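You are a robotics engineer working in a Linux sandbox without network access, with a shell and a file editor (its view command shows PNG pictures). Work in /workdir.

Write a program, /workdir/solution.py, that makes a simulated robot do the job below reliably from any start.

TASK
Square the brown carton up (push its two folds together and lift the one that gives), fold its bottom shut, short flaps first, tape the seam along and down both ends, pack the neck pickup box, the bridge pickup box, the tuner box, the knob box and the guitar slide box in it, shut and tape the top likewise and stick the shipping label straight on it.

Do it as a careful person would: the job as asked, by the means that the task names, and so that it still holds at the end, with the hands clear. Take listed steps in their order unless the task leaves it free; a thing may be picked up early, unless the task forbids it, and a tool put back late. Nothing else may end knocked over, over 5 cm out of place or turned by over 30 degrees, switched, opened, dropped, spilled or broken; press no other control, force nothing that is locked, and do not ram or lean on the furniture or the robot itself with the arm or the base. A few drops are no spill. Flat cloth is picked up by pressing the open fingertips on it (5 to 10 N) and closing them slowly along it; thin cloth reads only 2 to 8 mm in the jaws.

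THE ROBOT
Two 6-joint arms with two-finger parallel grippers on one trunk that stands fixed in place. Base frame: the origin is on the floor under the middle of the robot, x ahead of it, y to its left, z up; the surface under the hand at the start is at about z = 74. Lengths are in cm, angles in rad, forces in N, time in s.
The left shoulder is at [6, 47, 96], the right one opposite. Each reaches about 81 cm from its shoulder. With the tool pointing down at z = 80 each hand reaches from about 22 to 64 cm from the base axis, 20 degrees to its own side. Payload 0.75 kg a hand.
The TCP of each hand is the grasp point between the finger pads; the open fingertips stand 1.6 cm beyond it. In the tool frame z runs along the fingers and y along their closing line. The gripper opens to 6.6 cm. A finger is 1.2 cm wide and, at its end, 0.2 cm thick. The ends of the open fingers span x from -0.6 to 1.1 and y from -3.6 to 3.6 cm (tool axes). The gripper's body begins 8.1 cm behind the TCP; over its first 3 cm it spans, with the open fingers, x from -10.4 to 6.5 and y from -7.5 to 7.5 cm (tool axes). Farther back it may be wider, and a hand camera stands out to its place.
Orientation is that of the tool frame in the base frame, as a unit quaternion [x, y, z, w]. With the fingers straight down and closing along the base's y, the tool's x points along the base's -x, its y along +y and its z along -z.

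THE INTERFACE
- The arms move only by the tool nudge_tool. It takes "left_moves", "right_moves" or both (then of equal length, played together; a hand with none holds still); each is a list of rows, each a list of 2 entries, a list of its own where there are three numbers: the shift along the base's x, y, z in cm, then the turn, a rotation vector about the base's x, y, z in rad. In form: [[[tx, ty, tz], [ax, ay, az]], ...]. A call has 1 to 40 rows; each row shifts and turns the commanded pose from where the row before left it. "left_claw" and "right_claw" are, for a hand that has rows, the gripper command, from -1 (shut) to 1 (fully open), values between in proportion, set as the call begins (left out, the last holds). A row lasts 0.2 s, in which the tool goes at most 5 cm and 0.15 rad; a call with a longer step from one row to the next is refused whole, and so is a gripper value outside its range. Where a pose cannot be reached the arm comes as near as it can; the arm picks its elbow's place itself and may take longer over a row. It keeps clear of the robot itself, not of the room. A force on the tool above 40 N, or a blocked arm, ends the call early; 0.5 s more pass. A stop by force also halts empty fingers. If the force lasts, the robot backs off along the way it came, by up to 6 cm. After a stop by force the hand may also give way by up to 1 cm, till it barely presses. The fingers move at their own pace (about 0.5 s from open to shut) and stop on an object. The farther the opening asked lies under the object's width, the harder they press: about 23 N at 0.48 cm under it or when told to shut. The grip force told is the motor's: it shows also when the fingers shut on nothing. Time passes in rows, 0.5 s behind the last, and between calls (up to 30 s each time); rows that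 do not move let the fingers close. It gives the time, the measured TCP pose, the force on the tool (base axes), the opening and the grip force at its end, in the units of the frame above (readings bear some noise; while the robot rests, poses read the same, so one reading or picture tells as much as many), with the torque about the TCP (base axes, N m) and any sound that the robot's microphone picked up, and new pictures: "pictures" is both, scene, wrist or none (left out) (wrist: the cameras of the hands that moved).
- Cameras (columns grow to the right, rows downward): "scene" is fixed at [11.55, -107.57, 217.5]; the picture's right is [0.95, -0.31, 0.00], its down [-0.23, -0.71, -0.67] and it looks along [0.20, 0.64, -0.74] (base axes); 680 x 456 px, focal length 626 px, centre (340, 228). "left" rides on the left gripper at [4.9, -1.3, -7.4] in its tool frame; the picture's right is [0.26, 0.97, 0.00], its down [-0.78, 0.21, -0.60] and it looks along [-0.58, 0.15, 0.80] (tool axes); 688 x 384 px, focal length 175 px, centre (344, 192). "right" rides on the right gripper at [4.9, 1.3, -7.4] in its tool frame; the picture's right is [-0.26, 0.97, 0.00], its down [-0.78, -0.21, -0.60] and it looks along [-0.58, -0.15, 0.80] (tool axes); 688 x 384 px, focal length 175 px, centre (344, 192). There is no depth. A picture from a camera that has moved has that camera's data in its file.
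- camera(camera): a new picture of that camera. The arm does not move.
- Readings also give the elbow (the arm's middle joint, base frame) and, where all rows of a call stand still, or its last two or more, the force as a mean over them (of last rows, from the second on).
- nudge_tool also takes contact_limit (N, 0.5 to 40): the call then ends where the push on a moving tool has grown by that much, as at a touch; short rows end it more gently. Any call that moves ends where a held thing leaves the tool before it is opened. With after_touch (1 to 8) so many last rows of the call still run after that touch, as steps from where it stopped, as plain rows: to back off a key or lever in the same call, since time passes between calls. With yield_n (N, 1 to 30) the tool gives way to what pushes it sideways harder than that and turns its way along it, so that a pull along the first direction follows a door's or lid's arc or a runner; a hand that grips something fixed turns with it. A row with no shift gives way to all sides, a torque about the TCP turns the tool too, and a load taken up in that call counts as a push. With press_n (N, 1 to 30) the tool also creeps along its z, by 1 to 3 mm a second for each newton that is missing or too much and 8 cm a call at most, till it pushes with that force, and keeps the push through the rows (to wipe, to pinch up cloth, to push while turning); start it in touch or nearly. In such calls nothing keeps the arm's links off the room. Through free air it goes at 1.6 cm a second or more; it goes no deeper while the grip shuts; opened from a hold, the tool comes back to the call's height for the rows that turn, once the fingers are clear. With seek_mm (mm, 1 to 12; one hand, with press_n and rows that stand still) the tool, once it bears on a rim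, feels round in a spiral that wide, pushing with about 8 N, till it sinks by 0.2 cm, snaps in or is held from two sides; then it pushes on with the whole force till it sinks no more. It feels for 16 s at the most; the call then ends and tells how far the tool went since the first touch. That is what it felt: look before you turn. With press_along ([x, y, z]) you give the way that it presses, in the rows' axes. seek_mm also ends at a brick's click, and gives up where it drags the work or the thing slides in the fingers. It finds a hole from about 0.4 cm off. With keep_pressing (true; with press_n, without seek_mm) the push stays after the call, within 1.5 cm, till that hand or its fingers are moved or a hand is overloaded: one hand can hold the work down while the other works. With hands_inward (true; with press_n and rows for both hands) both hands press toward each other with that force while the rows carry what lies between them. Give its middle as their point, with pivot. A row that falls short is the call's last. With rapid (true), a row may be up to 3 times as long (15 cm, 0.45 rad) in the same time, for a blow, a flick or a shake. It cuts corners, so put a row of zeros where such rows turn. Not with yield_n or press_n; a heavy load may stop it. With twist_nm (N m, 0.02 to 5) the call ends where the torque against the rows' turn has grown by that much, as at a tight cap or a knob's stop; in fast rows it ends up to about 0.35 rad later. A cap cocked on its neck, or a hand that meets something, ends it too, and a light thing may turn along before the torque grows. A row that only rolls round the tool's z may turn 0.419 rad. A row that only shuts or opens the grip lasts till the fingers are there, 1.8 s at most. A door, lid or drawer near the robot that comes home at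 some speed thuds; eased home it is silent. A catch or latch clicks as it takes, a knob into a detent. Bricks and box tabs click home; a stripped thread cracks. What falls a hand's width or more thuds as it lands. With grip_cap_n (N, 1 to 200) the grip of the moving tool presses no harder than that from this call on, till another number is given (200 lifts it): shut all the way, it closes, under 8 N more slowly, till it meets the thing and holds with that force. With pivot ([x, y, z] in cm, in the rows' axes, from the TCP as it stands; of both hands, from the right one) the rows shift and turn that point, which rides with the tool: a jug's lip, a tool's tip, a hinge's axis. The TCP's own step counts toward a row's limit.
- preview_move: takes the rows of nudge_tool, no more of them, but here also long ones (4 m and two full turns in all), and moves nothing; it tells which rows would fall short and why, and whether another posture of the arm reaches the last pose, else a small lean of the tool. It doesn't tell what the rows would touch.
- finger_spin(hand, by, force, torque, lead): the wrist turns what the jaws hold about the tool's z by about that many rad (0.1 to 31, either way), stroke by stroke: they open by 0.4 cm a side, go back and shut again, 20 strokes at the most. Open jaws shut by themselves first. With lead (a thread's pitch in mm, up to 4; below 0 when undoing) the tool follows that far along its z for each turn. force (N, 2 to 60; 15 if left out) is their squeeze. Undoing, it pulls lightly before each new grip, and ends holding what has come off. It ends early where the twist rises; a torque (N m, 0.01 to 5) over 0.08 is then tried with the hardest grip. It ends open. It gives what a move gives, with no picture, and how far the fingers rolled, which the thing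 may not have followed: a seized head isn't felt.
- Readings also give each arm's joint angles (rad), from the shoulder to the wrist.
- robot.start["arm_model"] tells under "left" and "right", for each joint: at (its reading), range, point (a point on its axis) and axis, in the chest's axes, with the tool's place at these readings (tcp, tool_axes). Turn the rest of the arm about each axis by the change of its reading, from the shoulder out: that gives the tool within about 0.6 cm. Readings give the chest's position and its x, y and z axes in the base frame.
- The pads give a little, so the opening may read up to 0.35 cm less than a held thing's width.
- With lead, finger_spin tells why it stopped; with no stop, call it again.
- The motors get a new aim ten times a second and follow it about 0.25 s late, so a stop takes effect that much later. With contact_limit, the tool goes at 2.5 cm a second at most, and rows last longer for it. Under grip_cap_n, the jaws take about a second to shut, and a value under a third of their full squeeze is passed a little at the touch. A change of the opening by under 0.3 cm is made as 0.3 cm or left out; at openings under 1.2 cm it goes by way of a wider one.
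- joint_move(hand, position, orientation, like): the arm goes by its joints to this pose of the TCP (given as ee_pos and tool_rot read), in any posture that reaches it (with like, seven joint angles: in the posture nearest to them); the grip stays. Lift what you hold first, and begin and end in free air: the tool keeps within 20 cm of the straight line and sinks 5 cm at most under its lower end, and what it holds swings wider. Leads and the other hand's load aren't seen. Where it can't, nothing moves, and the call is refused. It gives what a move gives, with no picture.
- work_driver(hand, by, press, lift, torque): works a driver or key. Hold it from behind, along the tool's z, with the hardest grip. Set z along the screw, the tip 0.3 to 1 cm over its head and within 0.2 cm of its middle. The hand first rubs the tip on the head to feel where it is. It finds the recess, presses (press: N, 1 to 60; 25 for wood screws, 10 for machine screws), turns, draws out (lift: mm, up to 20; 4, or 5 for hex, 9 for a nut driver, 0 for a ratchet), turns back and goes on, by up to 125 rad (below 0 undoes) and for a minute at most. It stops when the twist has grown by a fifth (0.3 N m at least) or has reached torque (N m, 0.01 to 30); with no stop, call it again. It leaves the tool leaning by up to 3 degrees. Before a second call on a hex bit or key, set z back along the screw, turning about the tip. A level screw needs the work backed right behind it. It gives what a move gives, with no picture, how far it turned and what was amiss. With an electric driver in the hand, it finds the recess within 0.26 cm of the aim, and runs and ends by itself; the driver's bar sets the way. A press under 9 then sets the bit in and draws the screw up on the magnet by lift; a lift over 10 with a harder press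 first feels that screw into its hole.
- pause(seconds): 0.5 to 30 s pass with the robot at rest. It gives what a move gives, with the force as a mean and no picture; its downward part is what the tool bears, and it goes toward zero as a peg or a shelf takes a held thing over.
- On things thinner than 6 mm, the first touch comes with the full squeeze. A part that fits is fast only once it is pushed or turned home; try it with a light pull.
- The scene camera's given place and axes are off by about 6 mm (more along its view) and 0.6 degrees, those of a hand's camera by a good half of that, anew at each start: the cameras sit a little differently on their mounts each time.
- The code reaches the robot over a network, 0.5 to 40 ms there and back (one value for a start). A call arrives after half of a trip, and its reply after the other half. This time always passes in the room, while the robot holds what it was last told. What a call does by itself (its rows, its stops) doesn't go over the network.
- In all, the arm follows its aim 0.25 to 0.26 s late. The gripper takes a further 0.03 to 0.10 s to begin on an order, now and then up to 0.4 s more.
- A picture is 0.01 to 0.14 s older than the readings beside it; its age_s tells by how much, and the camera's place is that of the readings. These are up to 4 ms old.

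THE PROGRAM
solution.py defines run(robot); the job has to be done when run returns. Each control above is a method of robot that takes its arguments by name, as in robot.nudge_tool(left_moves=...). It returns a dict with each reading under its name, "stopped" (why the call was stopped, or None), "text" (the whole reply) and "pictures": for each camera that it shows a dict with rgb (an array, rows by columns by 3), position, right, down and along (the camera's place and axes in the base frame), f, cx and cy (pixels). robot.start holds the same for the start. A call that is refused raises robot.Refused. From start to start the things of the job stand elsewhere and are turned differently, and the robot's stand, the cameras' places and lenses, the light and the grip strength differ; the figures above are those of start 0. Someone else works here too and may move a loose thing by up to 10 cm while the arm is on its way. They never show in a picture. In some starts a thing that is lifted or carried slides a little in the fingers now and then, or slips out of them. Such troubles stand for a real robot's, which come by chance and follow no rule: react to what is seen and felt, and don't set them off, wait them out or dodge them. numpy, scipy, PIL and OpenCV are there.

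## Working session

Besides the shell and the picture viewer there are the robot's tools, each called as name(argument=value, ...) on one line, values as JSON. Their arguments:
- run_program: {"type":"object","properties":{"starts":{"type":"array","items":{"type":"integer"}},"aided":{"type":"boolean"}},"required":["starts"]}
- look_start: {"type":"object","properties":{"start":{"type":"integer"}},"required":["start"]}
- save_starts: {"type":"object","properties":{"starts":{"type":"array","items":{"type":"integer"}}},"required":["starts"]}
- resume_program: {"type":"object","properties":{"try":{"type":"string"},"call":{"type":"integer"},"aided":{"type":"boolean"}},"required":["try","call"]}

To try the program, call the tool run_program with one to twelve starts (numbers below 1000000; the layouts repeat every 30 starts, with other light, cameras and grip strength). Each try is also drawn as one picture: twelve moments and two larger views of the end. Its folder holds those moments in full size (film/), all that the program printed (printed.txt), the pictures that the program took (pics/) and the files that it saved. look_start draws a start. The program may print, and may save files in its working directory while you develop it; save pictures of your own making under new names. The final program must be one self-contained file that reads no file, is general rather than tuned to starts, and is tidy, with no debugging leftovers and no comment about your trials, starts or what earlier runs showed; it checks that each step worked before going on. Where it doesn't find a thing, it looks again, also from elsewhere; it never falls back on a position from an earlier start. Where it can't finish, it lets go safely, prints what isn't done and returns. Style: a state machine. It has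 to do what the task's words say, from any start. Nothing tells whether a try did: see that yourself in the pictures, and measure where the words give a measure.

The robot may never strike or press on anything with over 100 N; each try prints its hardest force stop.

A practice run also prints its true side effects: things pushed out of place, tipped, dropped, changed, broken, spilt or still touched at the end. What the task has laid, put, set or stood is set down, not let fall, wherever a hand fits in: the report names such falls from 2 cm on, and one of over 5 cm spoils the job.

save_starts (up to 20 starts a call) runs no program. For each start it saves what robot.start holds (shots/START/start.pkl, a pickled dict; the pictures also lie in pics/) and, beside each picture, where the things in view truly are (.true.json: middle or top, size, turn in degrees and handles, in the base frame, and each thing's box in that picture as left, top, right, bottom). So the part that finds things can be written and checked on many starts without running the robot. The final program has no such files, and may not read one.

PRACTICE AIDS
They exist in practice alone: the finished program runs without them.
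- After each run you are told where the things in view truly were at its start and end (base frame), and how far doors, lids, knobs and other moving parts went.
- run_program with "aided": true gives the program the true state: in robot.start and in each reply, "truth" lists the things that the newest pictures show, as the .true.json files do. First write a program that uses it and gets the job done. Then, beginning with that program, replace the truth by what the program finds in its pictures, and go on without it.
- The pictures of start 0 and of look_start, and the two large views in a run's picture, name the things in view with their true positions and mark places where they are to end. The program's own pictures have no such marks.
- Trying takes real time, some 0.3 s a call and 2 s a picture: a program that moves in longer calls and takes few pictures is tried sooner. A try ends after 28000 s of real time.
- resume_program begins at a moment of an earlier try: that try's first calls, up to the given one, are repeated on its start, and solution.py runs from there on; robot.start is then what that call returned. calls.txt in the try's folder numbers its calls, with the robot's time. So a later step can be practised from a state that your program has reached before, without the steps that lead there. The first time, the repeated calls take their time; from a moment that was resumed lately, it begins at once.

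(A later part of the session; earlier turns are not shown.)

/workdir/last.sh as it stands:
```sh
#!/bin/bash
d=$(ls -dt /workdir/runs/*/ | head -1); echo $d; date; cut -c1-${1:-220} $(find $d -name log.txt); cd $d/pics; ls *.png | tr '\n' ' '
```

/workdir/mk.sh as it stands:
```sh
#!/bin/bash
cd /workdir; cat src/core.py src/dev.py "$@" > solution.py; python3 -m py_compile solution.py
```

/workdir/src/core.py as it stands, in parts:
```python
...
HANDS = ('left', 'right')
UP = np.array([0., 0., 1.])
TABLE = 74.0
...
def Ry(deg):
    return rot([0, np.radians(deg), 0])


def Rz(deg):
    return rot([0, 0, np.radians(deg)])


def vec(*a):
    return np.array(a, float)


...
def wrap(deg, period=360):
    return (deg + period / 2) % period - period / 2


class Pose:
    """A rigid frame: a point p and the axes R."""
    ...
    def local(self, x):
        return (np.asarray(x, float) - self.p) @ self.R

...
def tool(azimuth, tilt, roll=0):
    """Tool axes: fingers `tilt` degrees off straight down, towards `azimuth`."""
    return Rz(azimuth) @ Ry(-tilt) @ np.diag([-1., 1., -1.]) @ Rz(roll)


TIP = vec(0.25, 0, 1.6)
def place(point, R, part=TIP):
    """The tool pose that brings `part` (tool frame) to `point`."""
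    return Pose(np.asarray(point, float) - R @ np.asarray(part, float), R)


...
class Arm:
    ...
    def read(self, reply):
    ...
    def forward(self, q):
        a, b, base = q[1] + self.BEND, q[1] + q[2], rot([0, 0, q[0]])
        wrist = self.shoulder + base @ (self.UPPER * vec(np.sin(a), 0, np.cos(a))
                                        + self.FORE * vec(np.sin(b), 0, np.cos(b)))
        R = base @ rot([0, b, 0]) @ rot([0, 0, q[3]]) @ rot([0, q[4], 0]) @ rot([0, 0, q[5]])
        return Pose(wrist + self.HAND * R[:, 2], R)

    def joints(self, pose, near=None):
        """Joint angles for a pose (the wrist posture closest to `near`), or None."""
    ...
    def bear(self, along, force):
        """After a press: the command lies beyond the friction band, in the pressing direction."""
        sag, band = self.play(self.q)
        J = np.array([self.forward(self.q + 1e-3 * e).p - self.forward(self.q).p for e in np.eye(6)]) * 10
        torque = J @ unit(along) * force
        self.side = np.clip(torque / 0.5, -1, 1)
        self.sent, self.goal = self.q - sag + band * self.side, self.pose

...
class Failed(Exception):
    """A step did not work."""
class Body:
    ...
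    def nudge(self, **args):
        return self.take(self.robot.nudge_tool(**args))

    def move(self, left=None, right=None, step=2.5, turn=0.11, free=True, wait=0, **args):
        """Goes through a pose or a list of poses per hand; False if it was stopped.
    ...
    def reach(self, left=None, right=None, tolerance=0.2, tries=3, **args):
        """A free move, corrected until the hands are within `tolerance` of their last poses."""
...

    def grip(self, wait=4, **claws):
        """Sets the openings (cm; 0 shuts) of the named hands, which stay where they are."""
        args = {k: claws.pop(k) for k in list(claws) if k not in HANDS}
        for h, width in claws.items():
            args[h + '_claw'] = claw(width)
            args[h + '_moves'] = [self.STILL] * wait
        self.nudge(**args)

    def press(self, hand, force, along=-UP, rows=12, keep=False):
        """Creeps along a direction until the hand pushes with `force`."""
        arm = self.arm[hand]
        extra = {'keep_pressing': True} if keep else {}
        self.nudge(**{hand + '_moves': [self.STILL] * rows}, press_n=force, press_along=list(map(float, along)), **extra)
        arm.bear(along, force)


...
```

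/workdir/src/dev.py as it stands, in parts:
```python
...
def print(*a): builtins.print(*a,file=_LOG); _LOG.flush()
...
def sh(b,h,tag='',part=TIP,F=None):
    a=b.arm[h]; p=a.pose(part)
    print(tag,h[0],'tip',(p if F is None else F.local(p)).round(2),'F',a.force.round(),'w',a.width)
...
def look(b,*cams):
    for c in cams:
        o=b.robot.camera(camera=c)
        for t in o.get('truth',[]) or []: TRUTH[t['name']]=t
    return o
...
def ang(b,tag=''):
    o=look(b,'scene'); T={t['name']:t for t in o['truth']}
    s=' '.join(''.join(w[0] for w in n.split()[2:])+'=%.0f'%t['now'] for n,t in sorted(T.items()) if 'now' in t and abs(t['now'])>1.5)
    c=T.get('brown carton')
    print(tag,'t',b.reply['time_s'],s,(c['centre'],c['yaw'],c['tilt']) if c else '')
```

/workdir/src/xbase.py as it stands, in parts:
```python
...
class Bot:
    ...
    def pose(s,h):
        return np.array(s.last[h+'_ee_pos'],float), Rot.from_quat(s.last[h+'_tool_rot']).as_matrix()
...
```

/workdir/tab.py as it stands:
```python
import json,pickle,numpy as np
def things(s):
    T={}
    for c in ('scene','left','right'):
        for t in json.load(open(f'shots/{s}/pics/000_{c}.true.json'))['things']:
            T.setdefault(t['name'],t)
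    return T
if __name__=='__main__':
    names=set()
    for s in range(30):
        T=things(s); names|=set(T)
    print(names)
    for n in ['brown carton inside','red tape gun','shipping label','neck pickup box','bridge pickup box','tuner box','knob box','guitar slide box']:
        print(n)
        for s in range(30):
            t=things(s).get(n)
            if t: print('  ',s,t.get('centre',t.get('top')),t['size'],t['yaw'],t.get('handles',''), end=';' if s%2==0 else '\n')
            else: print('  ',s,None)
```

resume_program(try="032_start7", call=51, aided=true)

```text
start 7: the program crashed; ended at 138 s after 16 calls; force stops 0; side effects: none; picture: runs/033_start7/film.png
truly, at the start (base frame, cm): neck pickup box middle [34.3, 33.8, 75.8], turned -113.0 degrees; brown carton inside top [44.3, 14.0, 82.3], turned -90.0 degrees; bridge pickup box middle [49.5, 39.4, 75.8], turned 130.0 degrees; tuner box middle [37.9, 51.3, 75.7], turned 65.0 degrees; knob box middle [52.6, 52.6, 75.3], turned -135.0 degrees; guitar slide box middle [56.0, -43.1, 75.5], turned 74.0 degrees; shipping label middle [59.3, 38.0, 81.5], turned -90.0 degrees; brown carton back bottom flap middle [39.7, -2.0, 75.1], turned to 0.0 degrees (shut 90.0, open 0.0); brown carton right bottom flap middle [40.1, -5.0, 74.5], turned to -0.0 degrees (shut 90.0, open 0.0); brown carton front bottom flap middle [39.7, 14.0, 74.2], turned to 0.0 degrees (shut 90.0, open 0.0); brown carton left bottom flap middle [40.1, 17.0, 74.8], turned to 0.0 degrees (shut 90.0, open 0.0); brown carton back wall middle [48.8, -2.0, 75.1], turned to 178.0 degrees (shut 90.0, open 0.0); brown carton right wall middle [48.8, -5.0, 74.5], turned to 2.0 degrees (shut 90.0, open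 0.0); brown carton left wall middle [48.8, 17.0, 74.8], turned to 2.0 degrees (shut 90.0, open 0.0); brown carton back top flap middle [57.9, -2.0, 75.1], turned to 0.0 degrees (shut 90.0, open 0.0); brown carton right top flap middle [57.5, -5.0, 74.5], turned to -0.0 degrees (shut 90.0, open 0.0)
truly, at the end (base frame, cm): brown carton middle [51.2, 16.6, 74.2], turned -98.0 degrees; neck pickup box middle [34.3, 33.8, 75.8], turned -113.0 degrees; brown carton inside top [46.8, 17.2, 82.3], turned -98.0 degrees; tuner box middle [37.9, 51.3, 75.7], turned 65.0 degrees; knob box middle [52.6, 52.6, 75.3], turned -135.0 degrees; guitar slide box middle [56.0, -43.1, 75.5], turned 74.0 degrees; shipping label middle [59.3, 38.0, 81.5], turned -90.0 degrees; brown carton right wall middle [49.3, 3.9, 82.2], turned to 78.0 degrees (shut 90.0, open 0.0); brown carton right bottom flap middle [40.6, 5.1, 82.1], turned to -0.9 degrees (shut 90.0, open 0.0); brown carton right top flap middle [57.9, 2.6, 82.1], turned to -0.0 degrees (shut 90.0, open 0.0); brown carton back wall middle [50.7, 13.3, 90.2], turned to 102.0 degrees (shut 90.0, open 0.0); brown carton back top flap middle [59.7, 11.9, 90.2], turned to 0.0 degrees (shut 90.0, open 0.0); brown carton front bottom flap middle [42.1, 17.9, 74.2], turned to 0.7 degrees (shut 90.0, open 0.0); brown carton back bottom flap middle [41.6, 14.6, 90.2], turned to -0.5 degrees (shut 90.0, open 0.0); red tape gun middle [51.2, -24.3, 76.9], turned 5.0 degrees; brown carton front top flap middle [60.2, 15.2, 74.2], turned to 0.1 degrees (shut 90.0, open 0.0)
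truly, parts that move: brown carton back bottom flap turns from 90 (shut) to 0 (open) degrees: 0 at the start, -0.5 to 0 on the way, -0.5 at the end; brown carton right bottom flap turns from 90 (shut) to 0 (open) degrees: -0 at the start, -0.9 to -0 on the way, -0.9 at the end; brown carton front bottom flap turns from 90 (shut) to 0 (open) degrees: 0 at the start, -0.3 to 0.7 on the way, 0.7 at the end; brown carton left bottom flap turns from 90 (shut) to 0 (open) degrees: 0 at the start, 0 to 0.1 on the way, 0.1 at the end; brown carton back wall turns from 90 (shut) to 0 (open) degrees: 178 at the start, 47.3 to 178 on the way, 102 at the end; brown carton right wall turns from 90 (shut) to 0 (open) degrees: 2 at the start, 2 to 132.7 on the way, 78 at the end; brown carton left wall turns from 90 (shut) to 0 (open) degrees: 2 at the start, 2 to 132.7 on the way, 78 at the end; brown carton back top flap turns from 90 (shut) to 0 (open) degrees: 0 at the start, 0 to 0 on the way, 0 at the end
Traceback (most recent call last):
  File "solution.py", line 341, in run
    b.move(right=[arc(a) for a in range(50,top+1,4)],step=1.,free=False); sh(b,'right',part=F,F=P); ang(b,top)
    ~~~~~~^^^^^^^^^^^^^^^^^^^^^^^^^^^^^^^^^^^^^^^^^^^^^^^^^^^^^^^^^^^^^^
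  File "solution.py", line 242, in move
    self.nudge(**{h + '_moves': self.arm[h].rows(p[i:i + 40]) for h, p in dense.items()}, **args)
                                ~~~~~~~~~~~~~~~~^^^^^^^^^^^^^
  File "solution.py", line 166, in rows
    raise Failed('the %s hand cannot reach %s' % (self.name, pose.p.round()))
<run_path>.Failed: the right hand cannot reach [49. 15. 84.]
```

```bash
cd /workdir; ./last.sh 400; tail -3 runs/032_start7/calls.txt
```

```text
/workdir/runs/033_start7/
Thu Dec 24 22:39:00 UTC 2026
{'name': 'brown carton', 'centre': [51.3, 15.2, 74.2], 'size': [22.0, 10.1, 0.4], 'yaw': -86.0, 'tilt': 0, 'foot_top_z': [74.0, 74.4]} {'name': 'brown carton right wall', 'centre': [52.3, 0.0, 81.1], 'moves': 'turns', 'axis': [-1.0, -0.07, 0.0], 'pivot': [52.0, 4.3, 74.3], 'now': 59.0, 'shut_open': [90.0, 0.0]}
 l tip [  8.27 -13.5    0.32] F [-2. 13. 10.] w 0.0
 t 117.1 bw=122 lw=58 rw=58 ([51.2, 14.4, 74.2], -85.0, 0)
 l tip [ 15.29 -14.21   0.02] F [-6. 16. 10.] w 0.0
 t 120.5 bw=122 rw=58 ([51.1, 14.1, 74.2], -85.0, 0)
 r tip [ 1.28 -2.08  9.6 ] F [-11. -15.   5.] w 6.58
140 t 128.9 bw=47 lw=133 rw=133 ([51.3, 16.6, 74.9], -98.0, 4)
100 t 132.4 bw=85 lw=95 rw=95 ([51.2, 16.6, 74.2], -99.0, 0)
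55 t 138.4 bw=102 rw=78 ([51.2, 16.6, 74.2], -98.0, 0)
067_scene.png 068_scene.png 073_scene.png 075_scene.png 077_scene.png 081_scene.png 083_scene.png 085_scene.png 49 100.6 s camera
50 111.1 s pause
51 111.2 s camera
```

```bash
cd /workdir; python3 - <<'E'
s=open('src/core.py').read()
s=s.replace('''    def grip(self, wait=4''','''    def travel(self, height, left=None, right=None, **args):
        """Up to `height` (of the fingertips), across by the joints, and down to the poses."""
        paths = {}
        for h, end in zip(HANDS, (left, right)):
            if end is None:
                continue
            arm = self.arm[h]
            a, b = (p + UP * max(0, height - p(TIP)[2]) for p in (arm.goal, end))
            qa, qb = arm.joints(a, arm.q), arm.joints(b)
            if qa is None or qb is None:
                raise Failed('the %s hand cannot reach %s' % (h, end.p.round()))
            across = [arm.forward(qa + (qb - qa) * t) for t in np.linspace(0, 1, 7)]
            paths[h] = [p + UP * max(0, height - p(TIP)[2]) for p in across] + [end]
        return self.move(step=4, turn=0.13, **paths, **args)

    def grip(self, wait=4''')
s=s.replace('''    def press(self, hand, force, along=-UP, rows=12, keep=False):
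        """Creeps along a direction until the hand pushes with `force`."""
        arm = self.arm[hand]
        extra = {'keep_pressing': True} if keep else {}
        self.nudge(**{hand + '_moves': [self.STILL] * rows}, press_n=force, press_along=list(map(float, along)), **extra)
        arm.bear(along, force)
''','''    def press(self, hand, force, along=-UP, rows=12, keep=False):
        """Creeps along a direction until the hand pushes with `force`, then runs the rows (or so many still ones)."""
        extra = {'keep_pressing': True} if keep else {}
        rows = [self.STILL] * rows if isinstance(rows, int) else rows
        self.nudge(**{hand + '_moves': rows}, press_n=force, press_along=list(map(float, along)), **extra)
        self.arm[hand].bear(along, force)
''')
open('src/core.py','w').write(s)
E
cat > src/square.py <<'E'


# ---------------------------------------------------------------- the job

LONG, WIDE, DEEP, FLAP = 22.0, 16.0, 10.1, 8.0
LOWER = vec(0.25, -3.3, 1.6)


class Squaring:
    def centre_flat(self):
        P = self.see_flat()
        want = Pose((max(P.p[0], 47.5), P.p[1], TABLE), Rz(-90))
        middle = vec(8, 0, 0)
        want = want + (P(middle) - want(middle)) * [0, 1, 0]
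        shift, turn = want(middle) - P(middle), wrap(want.yaw - P.yaw)
        if np.linalg.norm(shift) > 1.5 or abs(turn) > 7:
            R = tool(P.yaw + 60, 0, 0)
            self.travel(90, left=place(P(middle) + UP * 3, R), left_claw=1)
            self.press('left', 6)
            n = int(max(np.linalg.norm(shift) / .5, abs(turn) / 1.5)) + 1
            self.press('left', 6, rows=[[(shift / n).tolist(), [0, 0, np.radians(turn) / n]]] * n)
            self.move(left=self.left.goal + UP * 6)
            print('drag', shift, turn, self.see_flat()(middle) - want(middle)); ang(self)

    def open_tube(self):
        P = self.see_flat()
        U, V, Y = P.R[:, 0], P.R[:, 1], P.yaw + 90
        pin, lift = tool(Y, 35, 90), tool(Y + 70, 20, 105)
        self.travel(86, left=place(P(2, -3, 2.5), pin), right=place(P(28.5, -3, 1.5), lift, LOWER), left_claw=-1, right_claw=1)
        self.press('left', 5); sh(self,'left','touch',F=P)
        low = self.left.pose(TIP)[2] - TABLE - 1.1
        self.press('right', 5); sh(self,'right','touch',LOWER,P)
        floor = self.right.pose(LOWER)[2] - TABLE
        self.move(left=[place(P(2, -3, low + 3), pin), place(P(2, -14.8, low + 3), pin)], right=place(P(28.5, -3, floor + .3), lift, LOWER))
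        self.reach(left=place(P(2, -14.8, low + .7), pin), tolerance=.15); sh(self,'left',F=P)
        self.move(left=place(P(2, -12, low + .7), pin), step=.5); sh(self,'left',F=P)
        self.press('left', 10, keep=True, rows=8); sh(self,'left','pin',F=P)
        P = P + V * 1.0

        def arc(a):
            R = tool(Y + 70 - a * .15, 20 + min(30, a), 105)
            return place(P(vec(11, -3, floor) + Ry(-a) @ vec(15.3, 0, 0)), R, LOWER - [0, 0, min(1.8, a / 12)])
        self.move(right=arc(0) + UP * .2, step=.5, free=False); ang(self)
        self.move(right=[arc(a) for a in (5, 10, 15, 20, 30, 45, 60, 75, 90)], step=.7, free=False); ang(self,'top')
        self.move(right=[arc(a) for a in (75, 60, 45, 35)], step=.7, free=False)
        self.move(right=self.right.goal + U * 4 + UP * 3, left=[self.left.goal + UP - V, place(P(2, -16.5, 7), pin)]); ang(self,'rest')

    def shift_tube(self):
        P, angle = self.see_tube()
        U, Y = P.R[:, 0], P.yaw + 90
        push = tool(Y - 90, 15, 0)
        far = P.p[1] - 1.5
        self.travel(92, right=place((40, -28, 95), tool(40, 20, 60)), left=place(P(-11.5, 0, 6), push))
        self.grip(left=6.6); ang(self)
        self.reach(left=place(P(-11.5, 0, 1.2), push)); ang(self)
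        self.move(left=place(P(-10 + far, 0, 1.2), push), step=.8); ang(self)
        self.move(left=self.left.goal - U * 3 + UP * 3); ang(self,'shifted')

    def overbend(self, top=150):
        P, angle = self.see_tube()
        U, V, Y = P.R[:, 0], P.R[:, 1], P.yaw + 90
        pin, push = tool(Y, 42, 90), tool(Y + 55, 52, 105)

        def arc(a):
            return place(P(vec(11, -3, 0) + Ry(-a) @ vec(13.5, 0, -.3)), push)
        self.travel(94, left=place(P(0, -16, 9), pin), right=arc(angle - 15) + U * 3, left_claw=-1, right_claw=-1)
        self.move(left=place(P(0, -11, 1.8), pin), right=arc(angle - 15))
        self.press('left', 10, keep=True); sh(self,'left','pin',F=P); ang(self)
        self.move(right=[arc(a) for a in np.linspace(angle - 15, top, 20)], step=1., free=False); sh(self,'right',F=P); ang(self,top)
        self.move(right=[arc(a) for a in np.linspace(top, 110, 8)], step=.8, free=False)
        self.move(right=[arc(a) for a in np.linspace(110, 70, 8)], step=.4, free=False); ang(self,'rest')
        self.move(right=self.right.goal + U * 3, left=[self.left.goal + UP - V, place(P(0, -16.5, 9), pin)]); ang(self,'free')
E
cat > src/truth.py <<'E'
def wall(b):
    """true frame of the front wall: u, v (toward the top), w (into the carton)"""
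    for cam in ('scene','left','right'):
        T={t['name']:t for t in look(b,cam)['truth']}
        g=lambda n:T.get('brown carton '+n)
        pts=[]
        v=u=None
        for n in ('right wall','left wall','back wall'):
            if g(n): v=vec(*g(n)['axis']); print(n,g(n)['axis'],g(n)['pivot']) if 0 else 0
        if 'brown carton' in T and T['brown carton']['tilt']<5:
            c=T['brown carton']; return Pose(vec(c['centre'][0],c['centre'][1],74),Rz(c['yaw'])),T
        if g('inside'):
            i=g('inside'); R=Rz(i['yaw'])
            return Pose(vec(i['top'][0],i['top'][1],74)+R@vec(0,4.5,0),R),T
class Truth:
    def see_flat(b): return wall(b)[0]
    def see_tube(b):
        P,T=wall(b)
        for n in ('right wall','left wall'):
            if 'brown carton '+n in T: return P,T['brown carton '+n]['now']
        return P,180-T['brown carton back wall']['now']
E
cat > src/r1.py <<'E'
class Job(Truth,Squaring,Body): pass
def run(robot):
    b=Job(robot)
    b.travel(95,right=place((40,-28,95),tool(40,20,60)))
    b.centre_flat(); b.open_tube(); b.shift_tube(); b.overbend()
E
./mk.sh src/square.py src/truth.py src/r1.py; python3 mock.py 8; python3 mock.py 13
```

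```text
mock ok 36 calls 106 s
mock ok 35 calls 94 s
```

run_program(starts=[7,8,13], aided=true)

```text
start 7: the program crashed; ended at 61 s after 35 calls; force stops 2, the hardest at 58 N; side effects: none; picture: runs/034_start7/film.png
truly, at the start (base frame, cm): neck pickup box middle [34.3, 33.8, 75.8], turned -113.0 degrees; brown carton inside top [44.3, 14.0, 82.3], turned -90.0 degrees; bridge pickup box middle [49.5, 39.4, 75.8], turned 130.0 degrees; tuner box middle [37.9, 51.3, 75.7], turned 65.0 degrees; knob box middle [52.6, 52.6, 75.3], turned -135.0 degrees; guitar slide box middle [56.0, -43.1, 75.5], turned 74.0 degrees; shipping label middle [59.3, 38.0, 81.5], turned -90.0 degrees; brown carton back bottom flap middle [39.7, -2.0, 75.1], turned to 0.0 degrees (shut 90.0, open 0.0); brown carton right bottom flap middle [40.1, -5.0, 74.5], turned to -0.0 degrees (shut 90.0, open 0.0); brown carton front bottom flap middle [39.7, 14.0, 74.2], turned to 0.0 degrees (shut 90.0, open 0.0); brown carton left bottom flap middle [40.1, 17.0, 74.8], turned to 0.0 degrees (shut 90.0, open 0.0); brown carton back wall middle [48.8, -2.0, 75.1], turned to 178.0 degrees (shut 90.0, open 0.0); brown carton right wall middle [48.8, -5.0, 74.5], turned to 2.0 degrees (shut 90.0, open 0.0); brown carton left wall middle [48.8, 17.0, 74.8], turned to 2.0 degrees (shut 90.0, open 0.0); brown carton back top flap middle [57.9, -2.0, 75.1], turned to 0.0 degrees (shut 90.0, open 0.0); brown carton right top flap middle [57.5, -5.0, 74.5], turned to -0.0 degrees (shut 90.0, open 0.0)
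truly, at the end (base frame, cm): neck pickup box middle [34.3, 33.8, 75.8], turned -113.0 degrees; brown carton inside top [46.2, 21.6, 82.3], turned -98.0 degrees; bridge pickup box middle [49.5, 39.4, 75.8], turned 130.0 degrees; tuner box middle [37.9, 51.3, 75.7], turned 65.0 degrees; knob box middle [52.6, 52.6, 75.3], turned -135.0 degrees; guitar slide box middle [56.0, -43.1, 75.5], turned 74.0 degrees; shipping label middle [59.6, 37.9, 81.5], turned -88.0 degrees; brown carton front bottom flap middle [41.5, 22.3, 74.2], turned to 0.9 degrees (shut 90.0, open 0.0); brown carton left bottom flap middle [42.3, 25.2, 75.1], turned to -0.9 degrees (shut 90.0, open 0.0); brown carton right wall middle [48.1, 2.2, 74.6], turned to 3.2 degrees (shut 90.0, open 0.0); brown carton right bottom flap middle [39.4, 3.4, 74.6], turned to 0.2 degrees (shut 90.0, open 0.0); brown carton left wall middle [51.0, 24.1, 75.0], turned to 3.2 degrees (shut 90.0, open 0.0); brown carton back wall middle [48.5, 5.2, 75.5], turned to 176.8 degrees (shut 90.0, open 0.0); brown carton back bottom flap middle [39.4, 6.4, 75.5], turned to -1.0 degrees (shut 90.0, open 0.0); brown carton right top flap middle [56.8, 1.1, 74.6], turned to 0.3 degrees (shut 90.0, open 0.0); brown carton back top flap middle [57.5, 4.0, 75.5], turned to 0.0 degrees (shut 90.0, open 0.0)
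truly, parts that move: brown carton back bottom flap turns from 90 (shut) to 0 (open) degrees: 0 at the start, -1.5 to 0 on the way, -1 at the end; brown carton right bottom flap turns from 90 (shut) to 0 (open) degrees: -0 at the start, -0.5 to 0.2 on the way, 0.2 at the end; brown carton front bottom flap turns from 90 (shut) to 0 (open) degrees: 0 at the start, -0.1 to 1 on the way, 0.9 at the end; brown carton left bottom flap turns from 90 (shut) to 0 (open) degrees: 0 at the start, -0.9 to 0.2 on the way, -0.9 at the end; brown carton back wall turns from 90 (shut) to 0 (open) degrees: 178 at the start, 148.9 to 178 on the way, 176.8 at the end; brown carton right wall turns from 90 (shut) to 0 (open) degrees: 2 at the start, 2 to 31.1 on the way, 3.2 at the end; brown carton left wall turns from 90 (shut) to 0 (open) degrees: 2 at the start, 2 to 31.1 on the way, 3.2 at the end; brown carton back top flap turns from 90 (shut) to 0 (open) degrees: 0 at the start, 0 to 0 on the way, 0 at the end
Traceback (most recent call last):
  File "solution.py", line 437, in run
    b.centre_flat(); b.open_tube(); b.shift_tube(); b.overbend()
                                                    ~~~~~~~~~~^^
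  File "solution.py", line 409, in overbend
    self.move(right=[arc(a) for a in np.linspace(top, 110, 8)], step=.8, free=False)
    ~~~~~~~~~^^^^^^^^^^^^^^^^^^^^^^^^^^^^^^^^^^^^^^^^^^^^^^^^^^^^^^^^^^^^^^^^^^^^^^^
  File "solution.py", line 242, in move
    self.nudge(**{h + '_moves': self.arm[h].rows(p[i:i + 40]) for h, p in dense.items()}, **args)
                                ~~~~~~~~~~~~~~~~^^^^^^^^^^^^^
  File "solution.py", line 166, in rows
    raise Failed('the %s hand cannot reach %s' % (self.name, pose.p.round()))
<run_path>.Failed: the right hand cannot reach [47. 18. 83.]

start 8: the program ran to its end; ended at 68 s after 48 calls; force stops 0; side effects: none; picture: runs/034_start8/film.png
truly, at the start (base frame, cm): brown carton middle [33.1, 14.1, 74.2], turned -93.0 degrees; neck pickup box middle [30.2, 41.0, 75.8], turned -123.0 degrees; brown carton inside top [28.6, 14.3, 82.3], turned -93.0 degrees; bridge pickup box middle [41.4, 40.6, 75.8], turned -59.0 degrees; tuner box middle [31.4, 54.5, 75.7], turned 59.0 degrees; knob box middle [42.5, 60.3, 75.3], turned 175.0 degrees; guitar slide box middle [43.1, -33.6, 75.5], turned -19.0 degrees; shipping label middle [51.9, 43.7, 81.5], turned -75.0 degrees; brown carton back wall middle [32.2, -1.9, 75.1], turned to 178.0 degrees (shut 90.0, open 0.0); brown carton back bottom flap middle [23.1, -1.4, 75.1], turned to 0.0 degrees (shut 90.0, open 0.0); brown carton back top flap middle [41.3, -2.4, 75.1], turned to 0.0 degrees (shut 90.0, open 0.0); brown carton front bottom flap middle [23.9, 14.5, 74.2], turned to 0.0 degrees (shut 90.0, open 0.0); brown carton left wall middle [33.2, 17.1, 74.8], turned to 2.0 degrees (shut 90.0, open 0.0); brown carton left bottom flap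 middle [24.5, 17.5, 74.8], turned to 0.0 degrees (shut 90.0, open 0.0); brown carton front top flap middle [42.2, 13.6, 74.2], turned to 0.0 degrees (shut 90.0, open 0.0); brown carton left top flap middle [42.0, 16.6, 74.8], turned to 0.0 degrees (shut 90.0, open 0.0)
truly, at the end (base frame, cm): brown carton middle [37.7, 11.3, 74.2], turned -105.0 degrees; neck pickup box middle [30.2, 41.0, 75.8], turned -123.0 degrees; brown carton inside top [33.3, 12.4, 82.3], turned -105.0 degrees; bridge pickup box middle [41.4, 40.6, 75.8], turned -59.0 degrees; tuner box middle [31.4, 54.5, 75.7], turned 59.0 degrees; knob box middle [42.5, 60.3, 75.3], turned 175.0 degrees; guitar slide box middle [43.1, -33.6, 75.5], turned -19.0 degrees; shipping label middle [51.9, 43.7, 81.5], turned -75.0 degrees; brown carton front bottom flap middle [28.8, 13.6, 74.2], turned to 0.0 degrees (shut 90.0, open 0.0); brown carton left bottom flap middle [29.9, 16.4, 74.8], turned to 0.3 degrees (shut 90.0, open 0.0); brown carton right wall middle [32.9, -7.1, 74.5], turned to 2.0 degrees (shut 90.0, open 0.0); brown carton right bottom flap middle [24.4, -4.9, 74.5], turned to -0.0 degrees (shut 90.0, open 0.0); brown carton back wall middle [33.6, -4.2, 75.1], turned to 178.0 degrees (shut 90.0, open 0.0); brown carton back bottom flap middle [24.8, -1.9, 75.1], turned to 0.0 degrees (shut 90.0, open 0.0); brown carton left wall middle [38.4, 14.2, 74.8], turned to 2.0 degrees (shut 90.0, open 0.0); brown carton back top flap middle [42.5, -6.5, 75.1], turned to 0.3 degrees (shut 90.0, open 0.0)
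truly, parts that move: brown carton back wall turns from 90 (shut) to 0 (open) degrees: 178 at the start, 178 to 178 on the way, 178 at the end; brown carton back bottom flap turns from 90 (shut) to 0 (open) degrees: 0 at the start, 0 to 0 on the way, 0 at the end; brown carton back top flap turns from 90 (shut) to 0 (open) degrees: 0 at the start, 0 to 0.3 on the way, 0.3 at the end; brown carton front bottom flap turns from 90 (shut) to 0 (open) degrees: 0 at the start, 0 to 0 on the way, 0 at the end; brown carton left wall turns from 90 (shut) to 0 (open) degrees: 2 at the start, 2 to 2 on the way, 2 at the end; brown carton left bottom flap turns from 90 (shut) to 0 (open) degrees: 0 at the start, 0 to 0.4 on the way, 0.3 at the end; brown carton front top flap turns from 90 (shut) to 0 (open) degrees: 0 at the start, 0 to 0 on the way, 0 at the end; brown carton left top flap turns from 90 (shut) to 0 (open) degrees: 0 at the start, 0 to 0.4 on the way, 0.3 at the end

start 13: the program ran to its end; ended at 74 s after 45 calls; force stops 2, the hardest at 40 N; side effects: none; picture: runs/034_start13/film.png
truly, at the start (base frame, cm): brown carton middle [39.8, 12.2, 74.2], turned -68.0 degrees; neck pickup box middle [36.7, 33.6, 75.8], turned 142.0 degrees; brown carton inside top [35.7, 10.6, 82.3], turned -68.0 degrees; bridge pickup box middle [64.9, 24.3, 75.8], turned -85.0 degrees; tuner box middle [44.2, 49.3, 75.7], turned -145.0 degrees; knob box middle [31.8, 54.3, 75.3], turned -176.0 degrees; guitar slide box middle [62.1, -40.9, 75.5], turned 134.0 degrees; shipping label middle [55.0, 39.7, 81.5], turned -83.0 degrees; brown carton front bottom flap middle [31.4, 8.8, 74.2], turned to 0.0 degrees (shut 90.0, open 0.0); brown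 carton left bottom flap middle [30.6, 11.8, 74.8], turned to 0.0 degrees (shut 90.0, open 0.0); brown carton back bottom flap middle [37.4, -6.0, 75.1], turned to 0.0 degrees (shut 90.0, open 0.0); brown carton right bottom flap middle [38.9, -8.6, 74.5], turned to -0.0 degrees (shut 90.0, open 0.0); brown carton left wall middle [38.7, 15.0, 74.8], turned to 2.0 degrees (shut 90.0, open 0.0); brown carton back wall middle [45.9, -2.6, 75.1], turned to 178.0 degrees (shut 90.0, open 0.0); brown carton left top flap middle [46.8, 18.3, 74.8], turned to 0.0 degrees (shut 90.0, open 0.0); brown carton front top flap middle [48.3, 15.7, 74.2], turned to 0.0 degrees (shut 90.0, open 0.0)
truly, at the end (base frame, cm): brown carton middle [44.9, 8.1, 74.2], turned -78.0 degrees; neck pickup box middle [35.3, 39.5, 75.8], turned 176.0 degrees; brown carton inside top [40.5, 7.2, 82.3], turned -78.0 degrees; bridge pickup box middle [64.9, 24.3, 75.8], turned -85.0 degrees; tuner box middle [44.2, 49.3, 75.7], turned -145.0 degrees; knob box middle [31.8, 54.3, 75.3], turned -176.0 degrees; guitar slide box middle [62.1, -40.9, 75.5], turned 134.0 degrees; shipping label middle [55.0, 39.7, 81.5], turned -83.0 degrees; red tape gun middle [48.5, -28.5, 76.9], turned -2.0 degrees; brown carton front bottom flap middle [35.9, 6.2, 74.2], turned to 0.5 degrees (shut 90.0, open 0.0); brown carton left bottom flap middle [35.7, 9.3, 74.9], turned to -0.2 degrees (shut 90.0, open 0.0); brown carton right wall middle [48.7, -10.5, 74.5], turned to 2.0 degrees (shut 90.0, open 0.0); brown carton right bottom flap middle [40.2, -12.3, 74.5], turned to 0.7 degrees (shut 90.0, open 0.0); brown carton right top flap middle [57.3, -8.7, 74.5], turned to 0.6 degrees (shut 90.0, open 0.0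); brown carton back wall middle [48.1, -7.6, 75.1], turned to 178.0 degrees (shut 90.0, open 0.0); brown carton back bottom flap middle [39.2, -9.4, 75.1], turned to -0.4 degrees (shut 90.0, open 0.0)
truly, parts that move: brown carton front bottom flap turns from 90 (shut) to 0 (open) degrees: 0 at the start, -0.1 to 0.7 on the way, 0.5 at the end; brown carton left bottom flap turns from 90 (shut) to 0 (open) degrees: 0 at the start, -0.4 to 0.5 on the way, -0.2 at the end; brown carton back bottom flap turns from 90 (shut) to 0 (open) degrees: 0 at the start, -0.4 to 1.6 on the way, -0.4 at the end; brown carton right bottom flap turns from 90 (shut) to 0 (open) degrees: -0 at the start, -1.5 to 0.7 on the way, 0.7 at the end; brown carton left wall turns from 90 (shut) to 0 (open) degrees: 2 at the start, 2 to 2 on the way, 2 at the end; brown carton back wall turns from 90 (shut) to 0 (open) degrees: 178 at the start, 178 to 178 on the way, 178 at the end; brown carton left top flap turns from 90 (shut) to 0 (open) degrees: 0 at the start, 0 to 0.3 on the way, 0.2 at the end; brown carton front top flap turns from 90 (shut) to 0 (open) degrees: 0 at the start, 0 to 0.3 on the way, 0.1 at the end
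```

```bash
cd /workdir; cat > last.sh <<'E'
#!/bin/bash
# last.sh [cols] : logs of the newest run number
n=$(ls /workdir/runs | sort | tail -1 | cut -c1-3); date
for d in /workdir/runs/${n}_*; do echo $d; cut -c1-${1:-170} $(find $d -name log.txt) | grep -v "stops so far"; done
E
./last.sh
```

```text
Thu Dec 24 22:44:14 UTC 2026
/workdir/runs/034_start13
drag [4.7 0.  0. ] -21.99999999999997 [-3.6  -0.25  0.  ]
 t 14.8 bw=178 lw=2 ([41.3, 12.1, 74.2], -71.0, 0)
touch l tip [ 1.57 -3.22  1.  ] F [-2.  3.  7.] w 0.0
touch r tip [28.71 -3.31 -0.41] F [-6. -5.  9.] w 6.59
  TXT ["left hand out of reach, approached as far as the arm can: row 6 (row 6: the arm would meet the robot's body; short by 2.4 cm and 0.017 rad)"]
  TXT ["left hand out of reach, approached as far as the arm can: row 1 (row 1: the arm would meet the robot's body; short by 1.8 cm and 0.0 rad)"]
 l tip [  2.49 -13.02   3.13] F [ 0.  1. -5.] w 0.0
 l tip [  2.61 -11.99   1.64] F [ 1. -1.  3.] w 0.0
pin l tip [  2.58 -11.93   0.96] F [-4.  6. 12.] w 0.0
 t 32.2 bw=178 lw=2 ([41.3, 12.1, 74.2], -71.0, 0)
top t 40.1 bbf=2 bw=178 lw=2 ([39.4, 26.0, 78.5], -73.0, 23)
  TXT ["left hand out of reach, approached as far as the arm can: row 4 (row 4: the arm would meet the robot's body; short by 1.8 cm and 0.017 rad)"]
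rest t 46.4 bw=178 lw=2 rw=2 ([39.9, 25.2, 74.2], -73.0, 0)
 t 52.7 bw=178 lw=2 ([39.9, 25.2, 74.2], -73.0, 0)
 t 53.8 bw=178 lw=2 ([39.9, 25.2, 74.2], -73.0, 0)
 t 60.7 bw=178 lw=2 ([44.9, 8.1, 74.2], -78.0, 0)
shifted t 61.7 bw=178 lw=2 ([44.9, 8.1, 74.2], -78.0, 0)
STOP stopped in row 23 (right hand): the force on the tool passed its limit at 40 N (the readin
STOP stopped in row 3 (right hand): the force on the tool passed its limit at 40 N (the reading
pin l tip [  0.29 -15.27   6.83] F [-0. -1.  3.] w 0.0
 t 70.7 bw=178 lw=2 ([44.9, 8.1, 74.2], -78.0, 0)
STOP stopped in row 3 (left hand): the arm was blocked (arm near the robot's body); the command
 r tip [27.64 -1.76  5.2 ] F [4. 2. 1.] w 0.0
150 t 71.7 bw=178 lw=2 ([44.9, 8.1, 74.2], -78.0, 0)
STOP stopped in row 1 (left hand): the arm was blocked (arm near the robot's body); the command
STOP stopped in row 1 (left hand): the arm was blocked (arm near the robot's body); the command
rest t 72.9 bw=178 lw=2 ([44.9, 8.1, 74.2], -78.0, 0)
free t 74.0 bw=178 lw=2 ([44.9, 8.1, 74.2], -78.0, 0)
/workdir/runs/034_start7
touch l tip [ 1.77 -3.15  1.16] F [-2.  3.  7.] w 0.0
touch r tip [28.52 -3.31  0.2 ] F [-2. -2.  6.] w 6.6
 l tip [  1.9  -14.74   0.7 ] F [-3.  6.  4.] w 0.0
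 l tip [  1.9  -12.09   0.64] F [-4.  6.  4.] w 0.0
pin l tip [  2.03 -11.91   0.27] F [-6.  8. 11.] w 0.0
 t 22.9 bw=178 lw=2 
top t 30.9 bw=149 lw=31 rw=31 
rest t 37.3 bw=169 lw=11 
STOP stopped in row 1 (left hand): the force on the tool passed its limit at 50 N (the readings
 t 42.4 bw=169 lw=11 
STOP stopped in row 2 (left hand): the force on the tool passed its limit at 58 N (the readings
 t 44.0 bw=169 lw=11 
 t 49.9 bw=178 lw=2 
shifted t 50.8 bw=177 lw=3 
  TXT ['right hand out of reach, approached as far as the arm can: row 18 (row 18: joint 6 at its end (1 is at the shoulder); short by 4.1 cm and 0.017 rad)']
  TXT ['right hand out of reach, approached as far as the arm can: row 1 (row 1: joint 6 at its end (1 is at the shoulder); short by 1.6 cm and 0.0 rad)']
pin l tip [  0.25 -15.28   9.18] F [-0. -2.  5.] w 0.0
 t 59.6 bw=177 lw=3 rw=3 
  TXT ['right hand out of reach, approached as far as the arm can: row 2 (row 2: joint 6 at its end (1 is at the shoulder); short by 1.1 cm and 0.017 rad)']
 r tip [26.89 -3.14 13.68] F [-3. -2.  2.] w 0.0
150 t 61.1 bw=177 lw=3 rw=3 
/workdir/runs/034_start8
drag [14.82  0.    0.  ] 3.0 [-10.46   1.16   0.  ]
 t 17.8 bw=178 lw=2 rw=2 ([38.7, 15.1, 74.2], -102.0, 0)
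touch l tip [ 2.04 -2.99  1.21] F [-2.  2.  6.] w 0.0
touch r tip [28.86 -3.03  0.35] F [2. 2. 0.] w 6.57
  TXT ["left hand out of reach, approached as far as the arm can: row 4 (row 4: the arm would meet the robot's body; short by 2.2 cm and 0.0 rad)"]
  TXT ["left hand out of reach, approached as far as the arm can: row 1 (row 1: the arm would meet the robot's body; short by 2.0 cm and 0.017 rad)"]
 l tip [ 2.16 -7.81  3.38] F [ 3. -7. -6.] w 0.0
  TXT ["left hand out of reach, approached as far as the arm can: row 1 (row 1: the arm would meet the robot's body; short by 0.8 cm and 0.017 rad)"]
 l tip [ 2.15 -7.82  3.38] F [ 4. -6. -6.] w 0.0
pin l tip [ 2.25 -7.61  1.2 ] F [-6.  7. 16.] w 0.0
 t 34.7 bw=178 lw=2 ([38.7, 15.1, 74.2], -102.0, 0)
  TXT ["right hand out of reach, approached as far as the arm can: row 7 (row 7: the arm can't take that pose from this posture; short by 0.4 cm and 0.035 rad)"]
top t 36.6 bw=178 lw=2 ([38.7, 15.1, 74.2], -102.0, 0)
  TXT ["right hand out of reach, approached as far as the arm can: row 2 (row 2: the arm can't take that pose from this posture; short by 0.6 cm and 0.017 rad)"]
  TXT ["left hand out of reach, approached as far as the arm can: row 1 (row 1: the arm would meet the robot's body; short by 1.6 cm and 0.017 rad)"]
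rest t 38.3 bw=178 lw=2 ([38.7, 15.1, 74.2], -102.0, 0)
  TXT ["left hand out of reach, approached as far as the arm can: row 1 (row 1: the arm would meet the robot's body; short by 1.4 cm and 0.0 rad)"]
 t 40.9 bw=178 lw=2 ([38.6, 15.1, 74.2], -102.0, 0)
 t 44.5 bw=178 lw=2 ([38.6, 15.1, 74.2], -102.0, 0)
 t 49.0 bw=178 lw=2 ([37.7, 11.3, 74.2], -105.0, 0)
shifted t 49.9 bw=178 lw=2 ([37.7, 11.3, 74.2], -105.0, 0)
  TXT ["right hand out of reach, approached as far as the arm can: row 15 (row 15: the arm would meet the robot's body; short by 0.5 cm and 0.0 rad)"]
  TXT ["right hand out of reach, approached as far as the arm can: row 1 (row 1: the arm would meet the robot's body; short by 2.3 cm and 0.0 rad)"]
  TXT ["left hand out of reach, approached as far as the arm can: row 10 (row 10: the arm would meet the robot's body; short by 0.0 cm and 0.0 rad)"]
pin l tip [  0.   -15.24   7.99] F [ 0. -2.  3.] w 0.0
 t 65.2 bw=178 lw=2 ([37.7, 11.3, 74.2], -105.0, 0)
STOP stopped in row 2 (left hand): the arm was blocked (arm near the robot's body); the command
  TXT ["right hand out of reach, approached as far as the arm can: row 1 (row 1: the arm would meet the robot's body; short by 1.1 cm and 0.0 rad)"]
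 r tip [26.5  -2.88  9.95] F [ 1. -1.  2.] w 0.0
150 t 66.0 bw=178 lw=2 ([37.7, 11.3, 74.2], -105.0, 0)
STOP stopped in row 1 (left hand): the arm was blocked (hand on the robot's body); the commande
STOP stopped in row 1 (left hand): the arm was blocked (hand on the robot's body); the commande
rest t 67.2 bw=178 lw=2 ([37.7, 11.3, 74.2], -105.0, 0)
free t 68.3 bw=178 lw=2 ([37.7, 11.3, 74.2], -105.0, 0)
```

```bash
cd /workdir; cat > geo.py <<'E'
"""dev: gripper point model, clearances"""
exec(open('/workdir/src/core.py').read())
import itertools
np.set_printoptions(precision=2, suppress=True, linewidth=170)
def boxpts(lo,hi,n=4): return np.array(list(itertools.product(*[np.linspace(a,b,n) for a,b in zip(lo,hi)])))
def body(width=0):
    h=width/2
    return dict(rail=boxpts((-3,-5.2-h*.7,-11.1),(3,5.2+h*.7,-8.1)),lump=boxpts((-10.4,-2.1,-11.1),(-3,2.1,-8.1)),cam=boxpts((3,-2,-11.1),(6.5,2,-7.4)),wrist=boxpts((-3,-3,-22),(3,3,-11)))
def fingers(width=0,start=0.):
    P=[]
    for s in (-1,1):
        for t in np.linspace(start,1,8):
            z=1.6-9.7*t
            for x in (-.35-2.65*t,.85+2.15*t):
                for y in (0,.2+3*t): P.append((x,s*(width/2+y),z))
    return np.array(P)
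def allpts(width=0): return np.vstack(list(body(width).values())+[fingers(width)])
def boxdist(pts,F,half):
    d=np.abs(F.local(pts))-half
    return (np.linalg.norm(np.maximum(d,0),axis=1)+np.minimum(d.max(1),0)).min()
def plat(pose,width=0,x0=20,z0=83):
    p=pose(allpts(width)); d=np.stack([p[:,0]-x0,p[:,2]-z0],1)
    return (np.linalg.norm(np.maximum(d,0),axis=1)+np.minimum(d.max(1),0)).min()
if __name__=='__main__':
    D={(90,0):((23,29,31,36),(20,23,26,30)),(90,-30):((23,28,32,34),(20,23,26,29)),(0,0):((19,27,31,37),(17,18,19,29)),(0,-30):((22,27,29,34),(19,20,21,28))}
    for x0,z0 in ((20,83),(16,83),(14,84),(14,82)):
        r=[plat(place((x,12,z),tool(az,t,roll)),6.6,x0,z0) for (roll,az),v in D.items() for z,xs in zip((74.5,82),v) for t,x in zip((0,30,45,60),xs)]
        print(x0,z0,np.array(r).round(1),np.std(r))
E
python3 geo.py
```

```text
20 83 [-2.2 -2.9 -3.3 -1.1 -1.  -1.1 -0.8 -2.2 -2.6 -3.5 -2.  -1.8 -1.  -1.  -0.8 -2.7 -2.8 -2.9 -2.4 -0.9 -1.  -1.3 -1.4 -1.9 -2.2 -2.8 -3.6 -0.9 -1.  -1.3 -1.1 -1.9] 0.858258663771395
16 83 [ 0.9  0.1  0.7  0.7  0.4  0.8  0.5 -0.8  0.3 -0.8  1.6  0.1  0.4  0.8  0.5 -1.2  0.5 -0.6  1.6  0.9  0.4  0.5  0.2 -0.1  0.5 -0.2 -0.2  0.4  0.5  0.8  0.4 -0.3] 0.6061193342039681
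14 84 [ 1.5  2.1  2.6  0.1  1.8  1.3 -0.2  1.2  0.9  1.2  3.4 -0.3  1.7  1.3 -0.2  0.6 -0.5  1.2  2.8  1.2  1.9  1.  -0.1  0.9  1.6  1.7  1.8 -0.1  1.9  1.1 -0.1  0.8] 0.9443265782988293
14 82 [2.7 2.1 2.7 1.7 2.5 2.8 1.5 1.2 2.4 1.2 3.6 1.7 2.5 2.7 1.5 0.6 1.5 1.3 3.6 2.3 2.4 2.4 1.9 1.3 2.2 1.9 1.8 1.9 2.6 2.5 1.9 1.2] 0.6720944891983646
```

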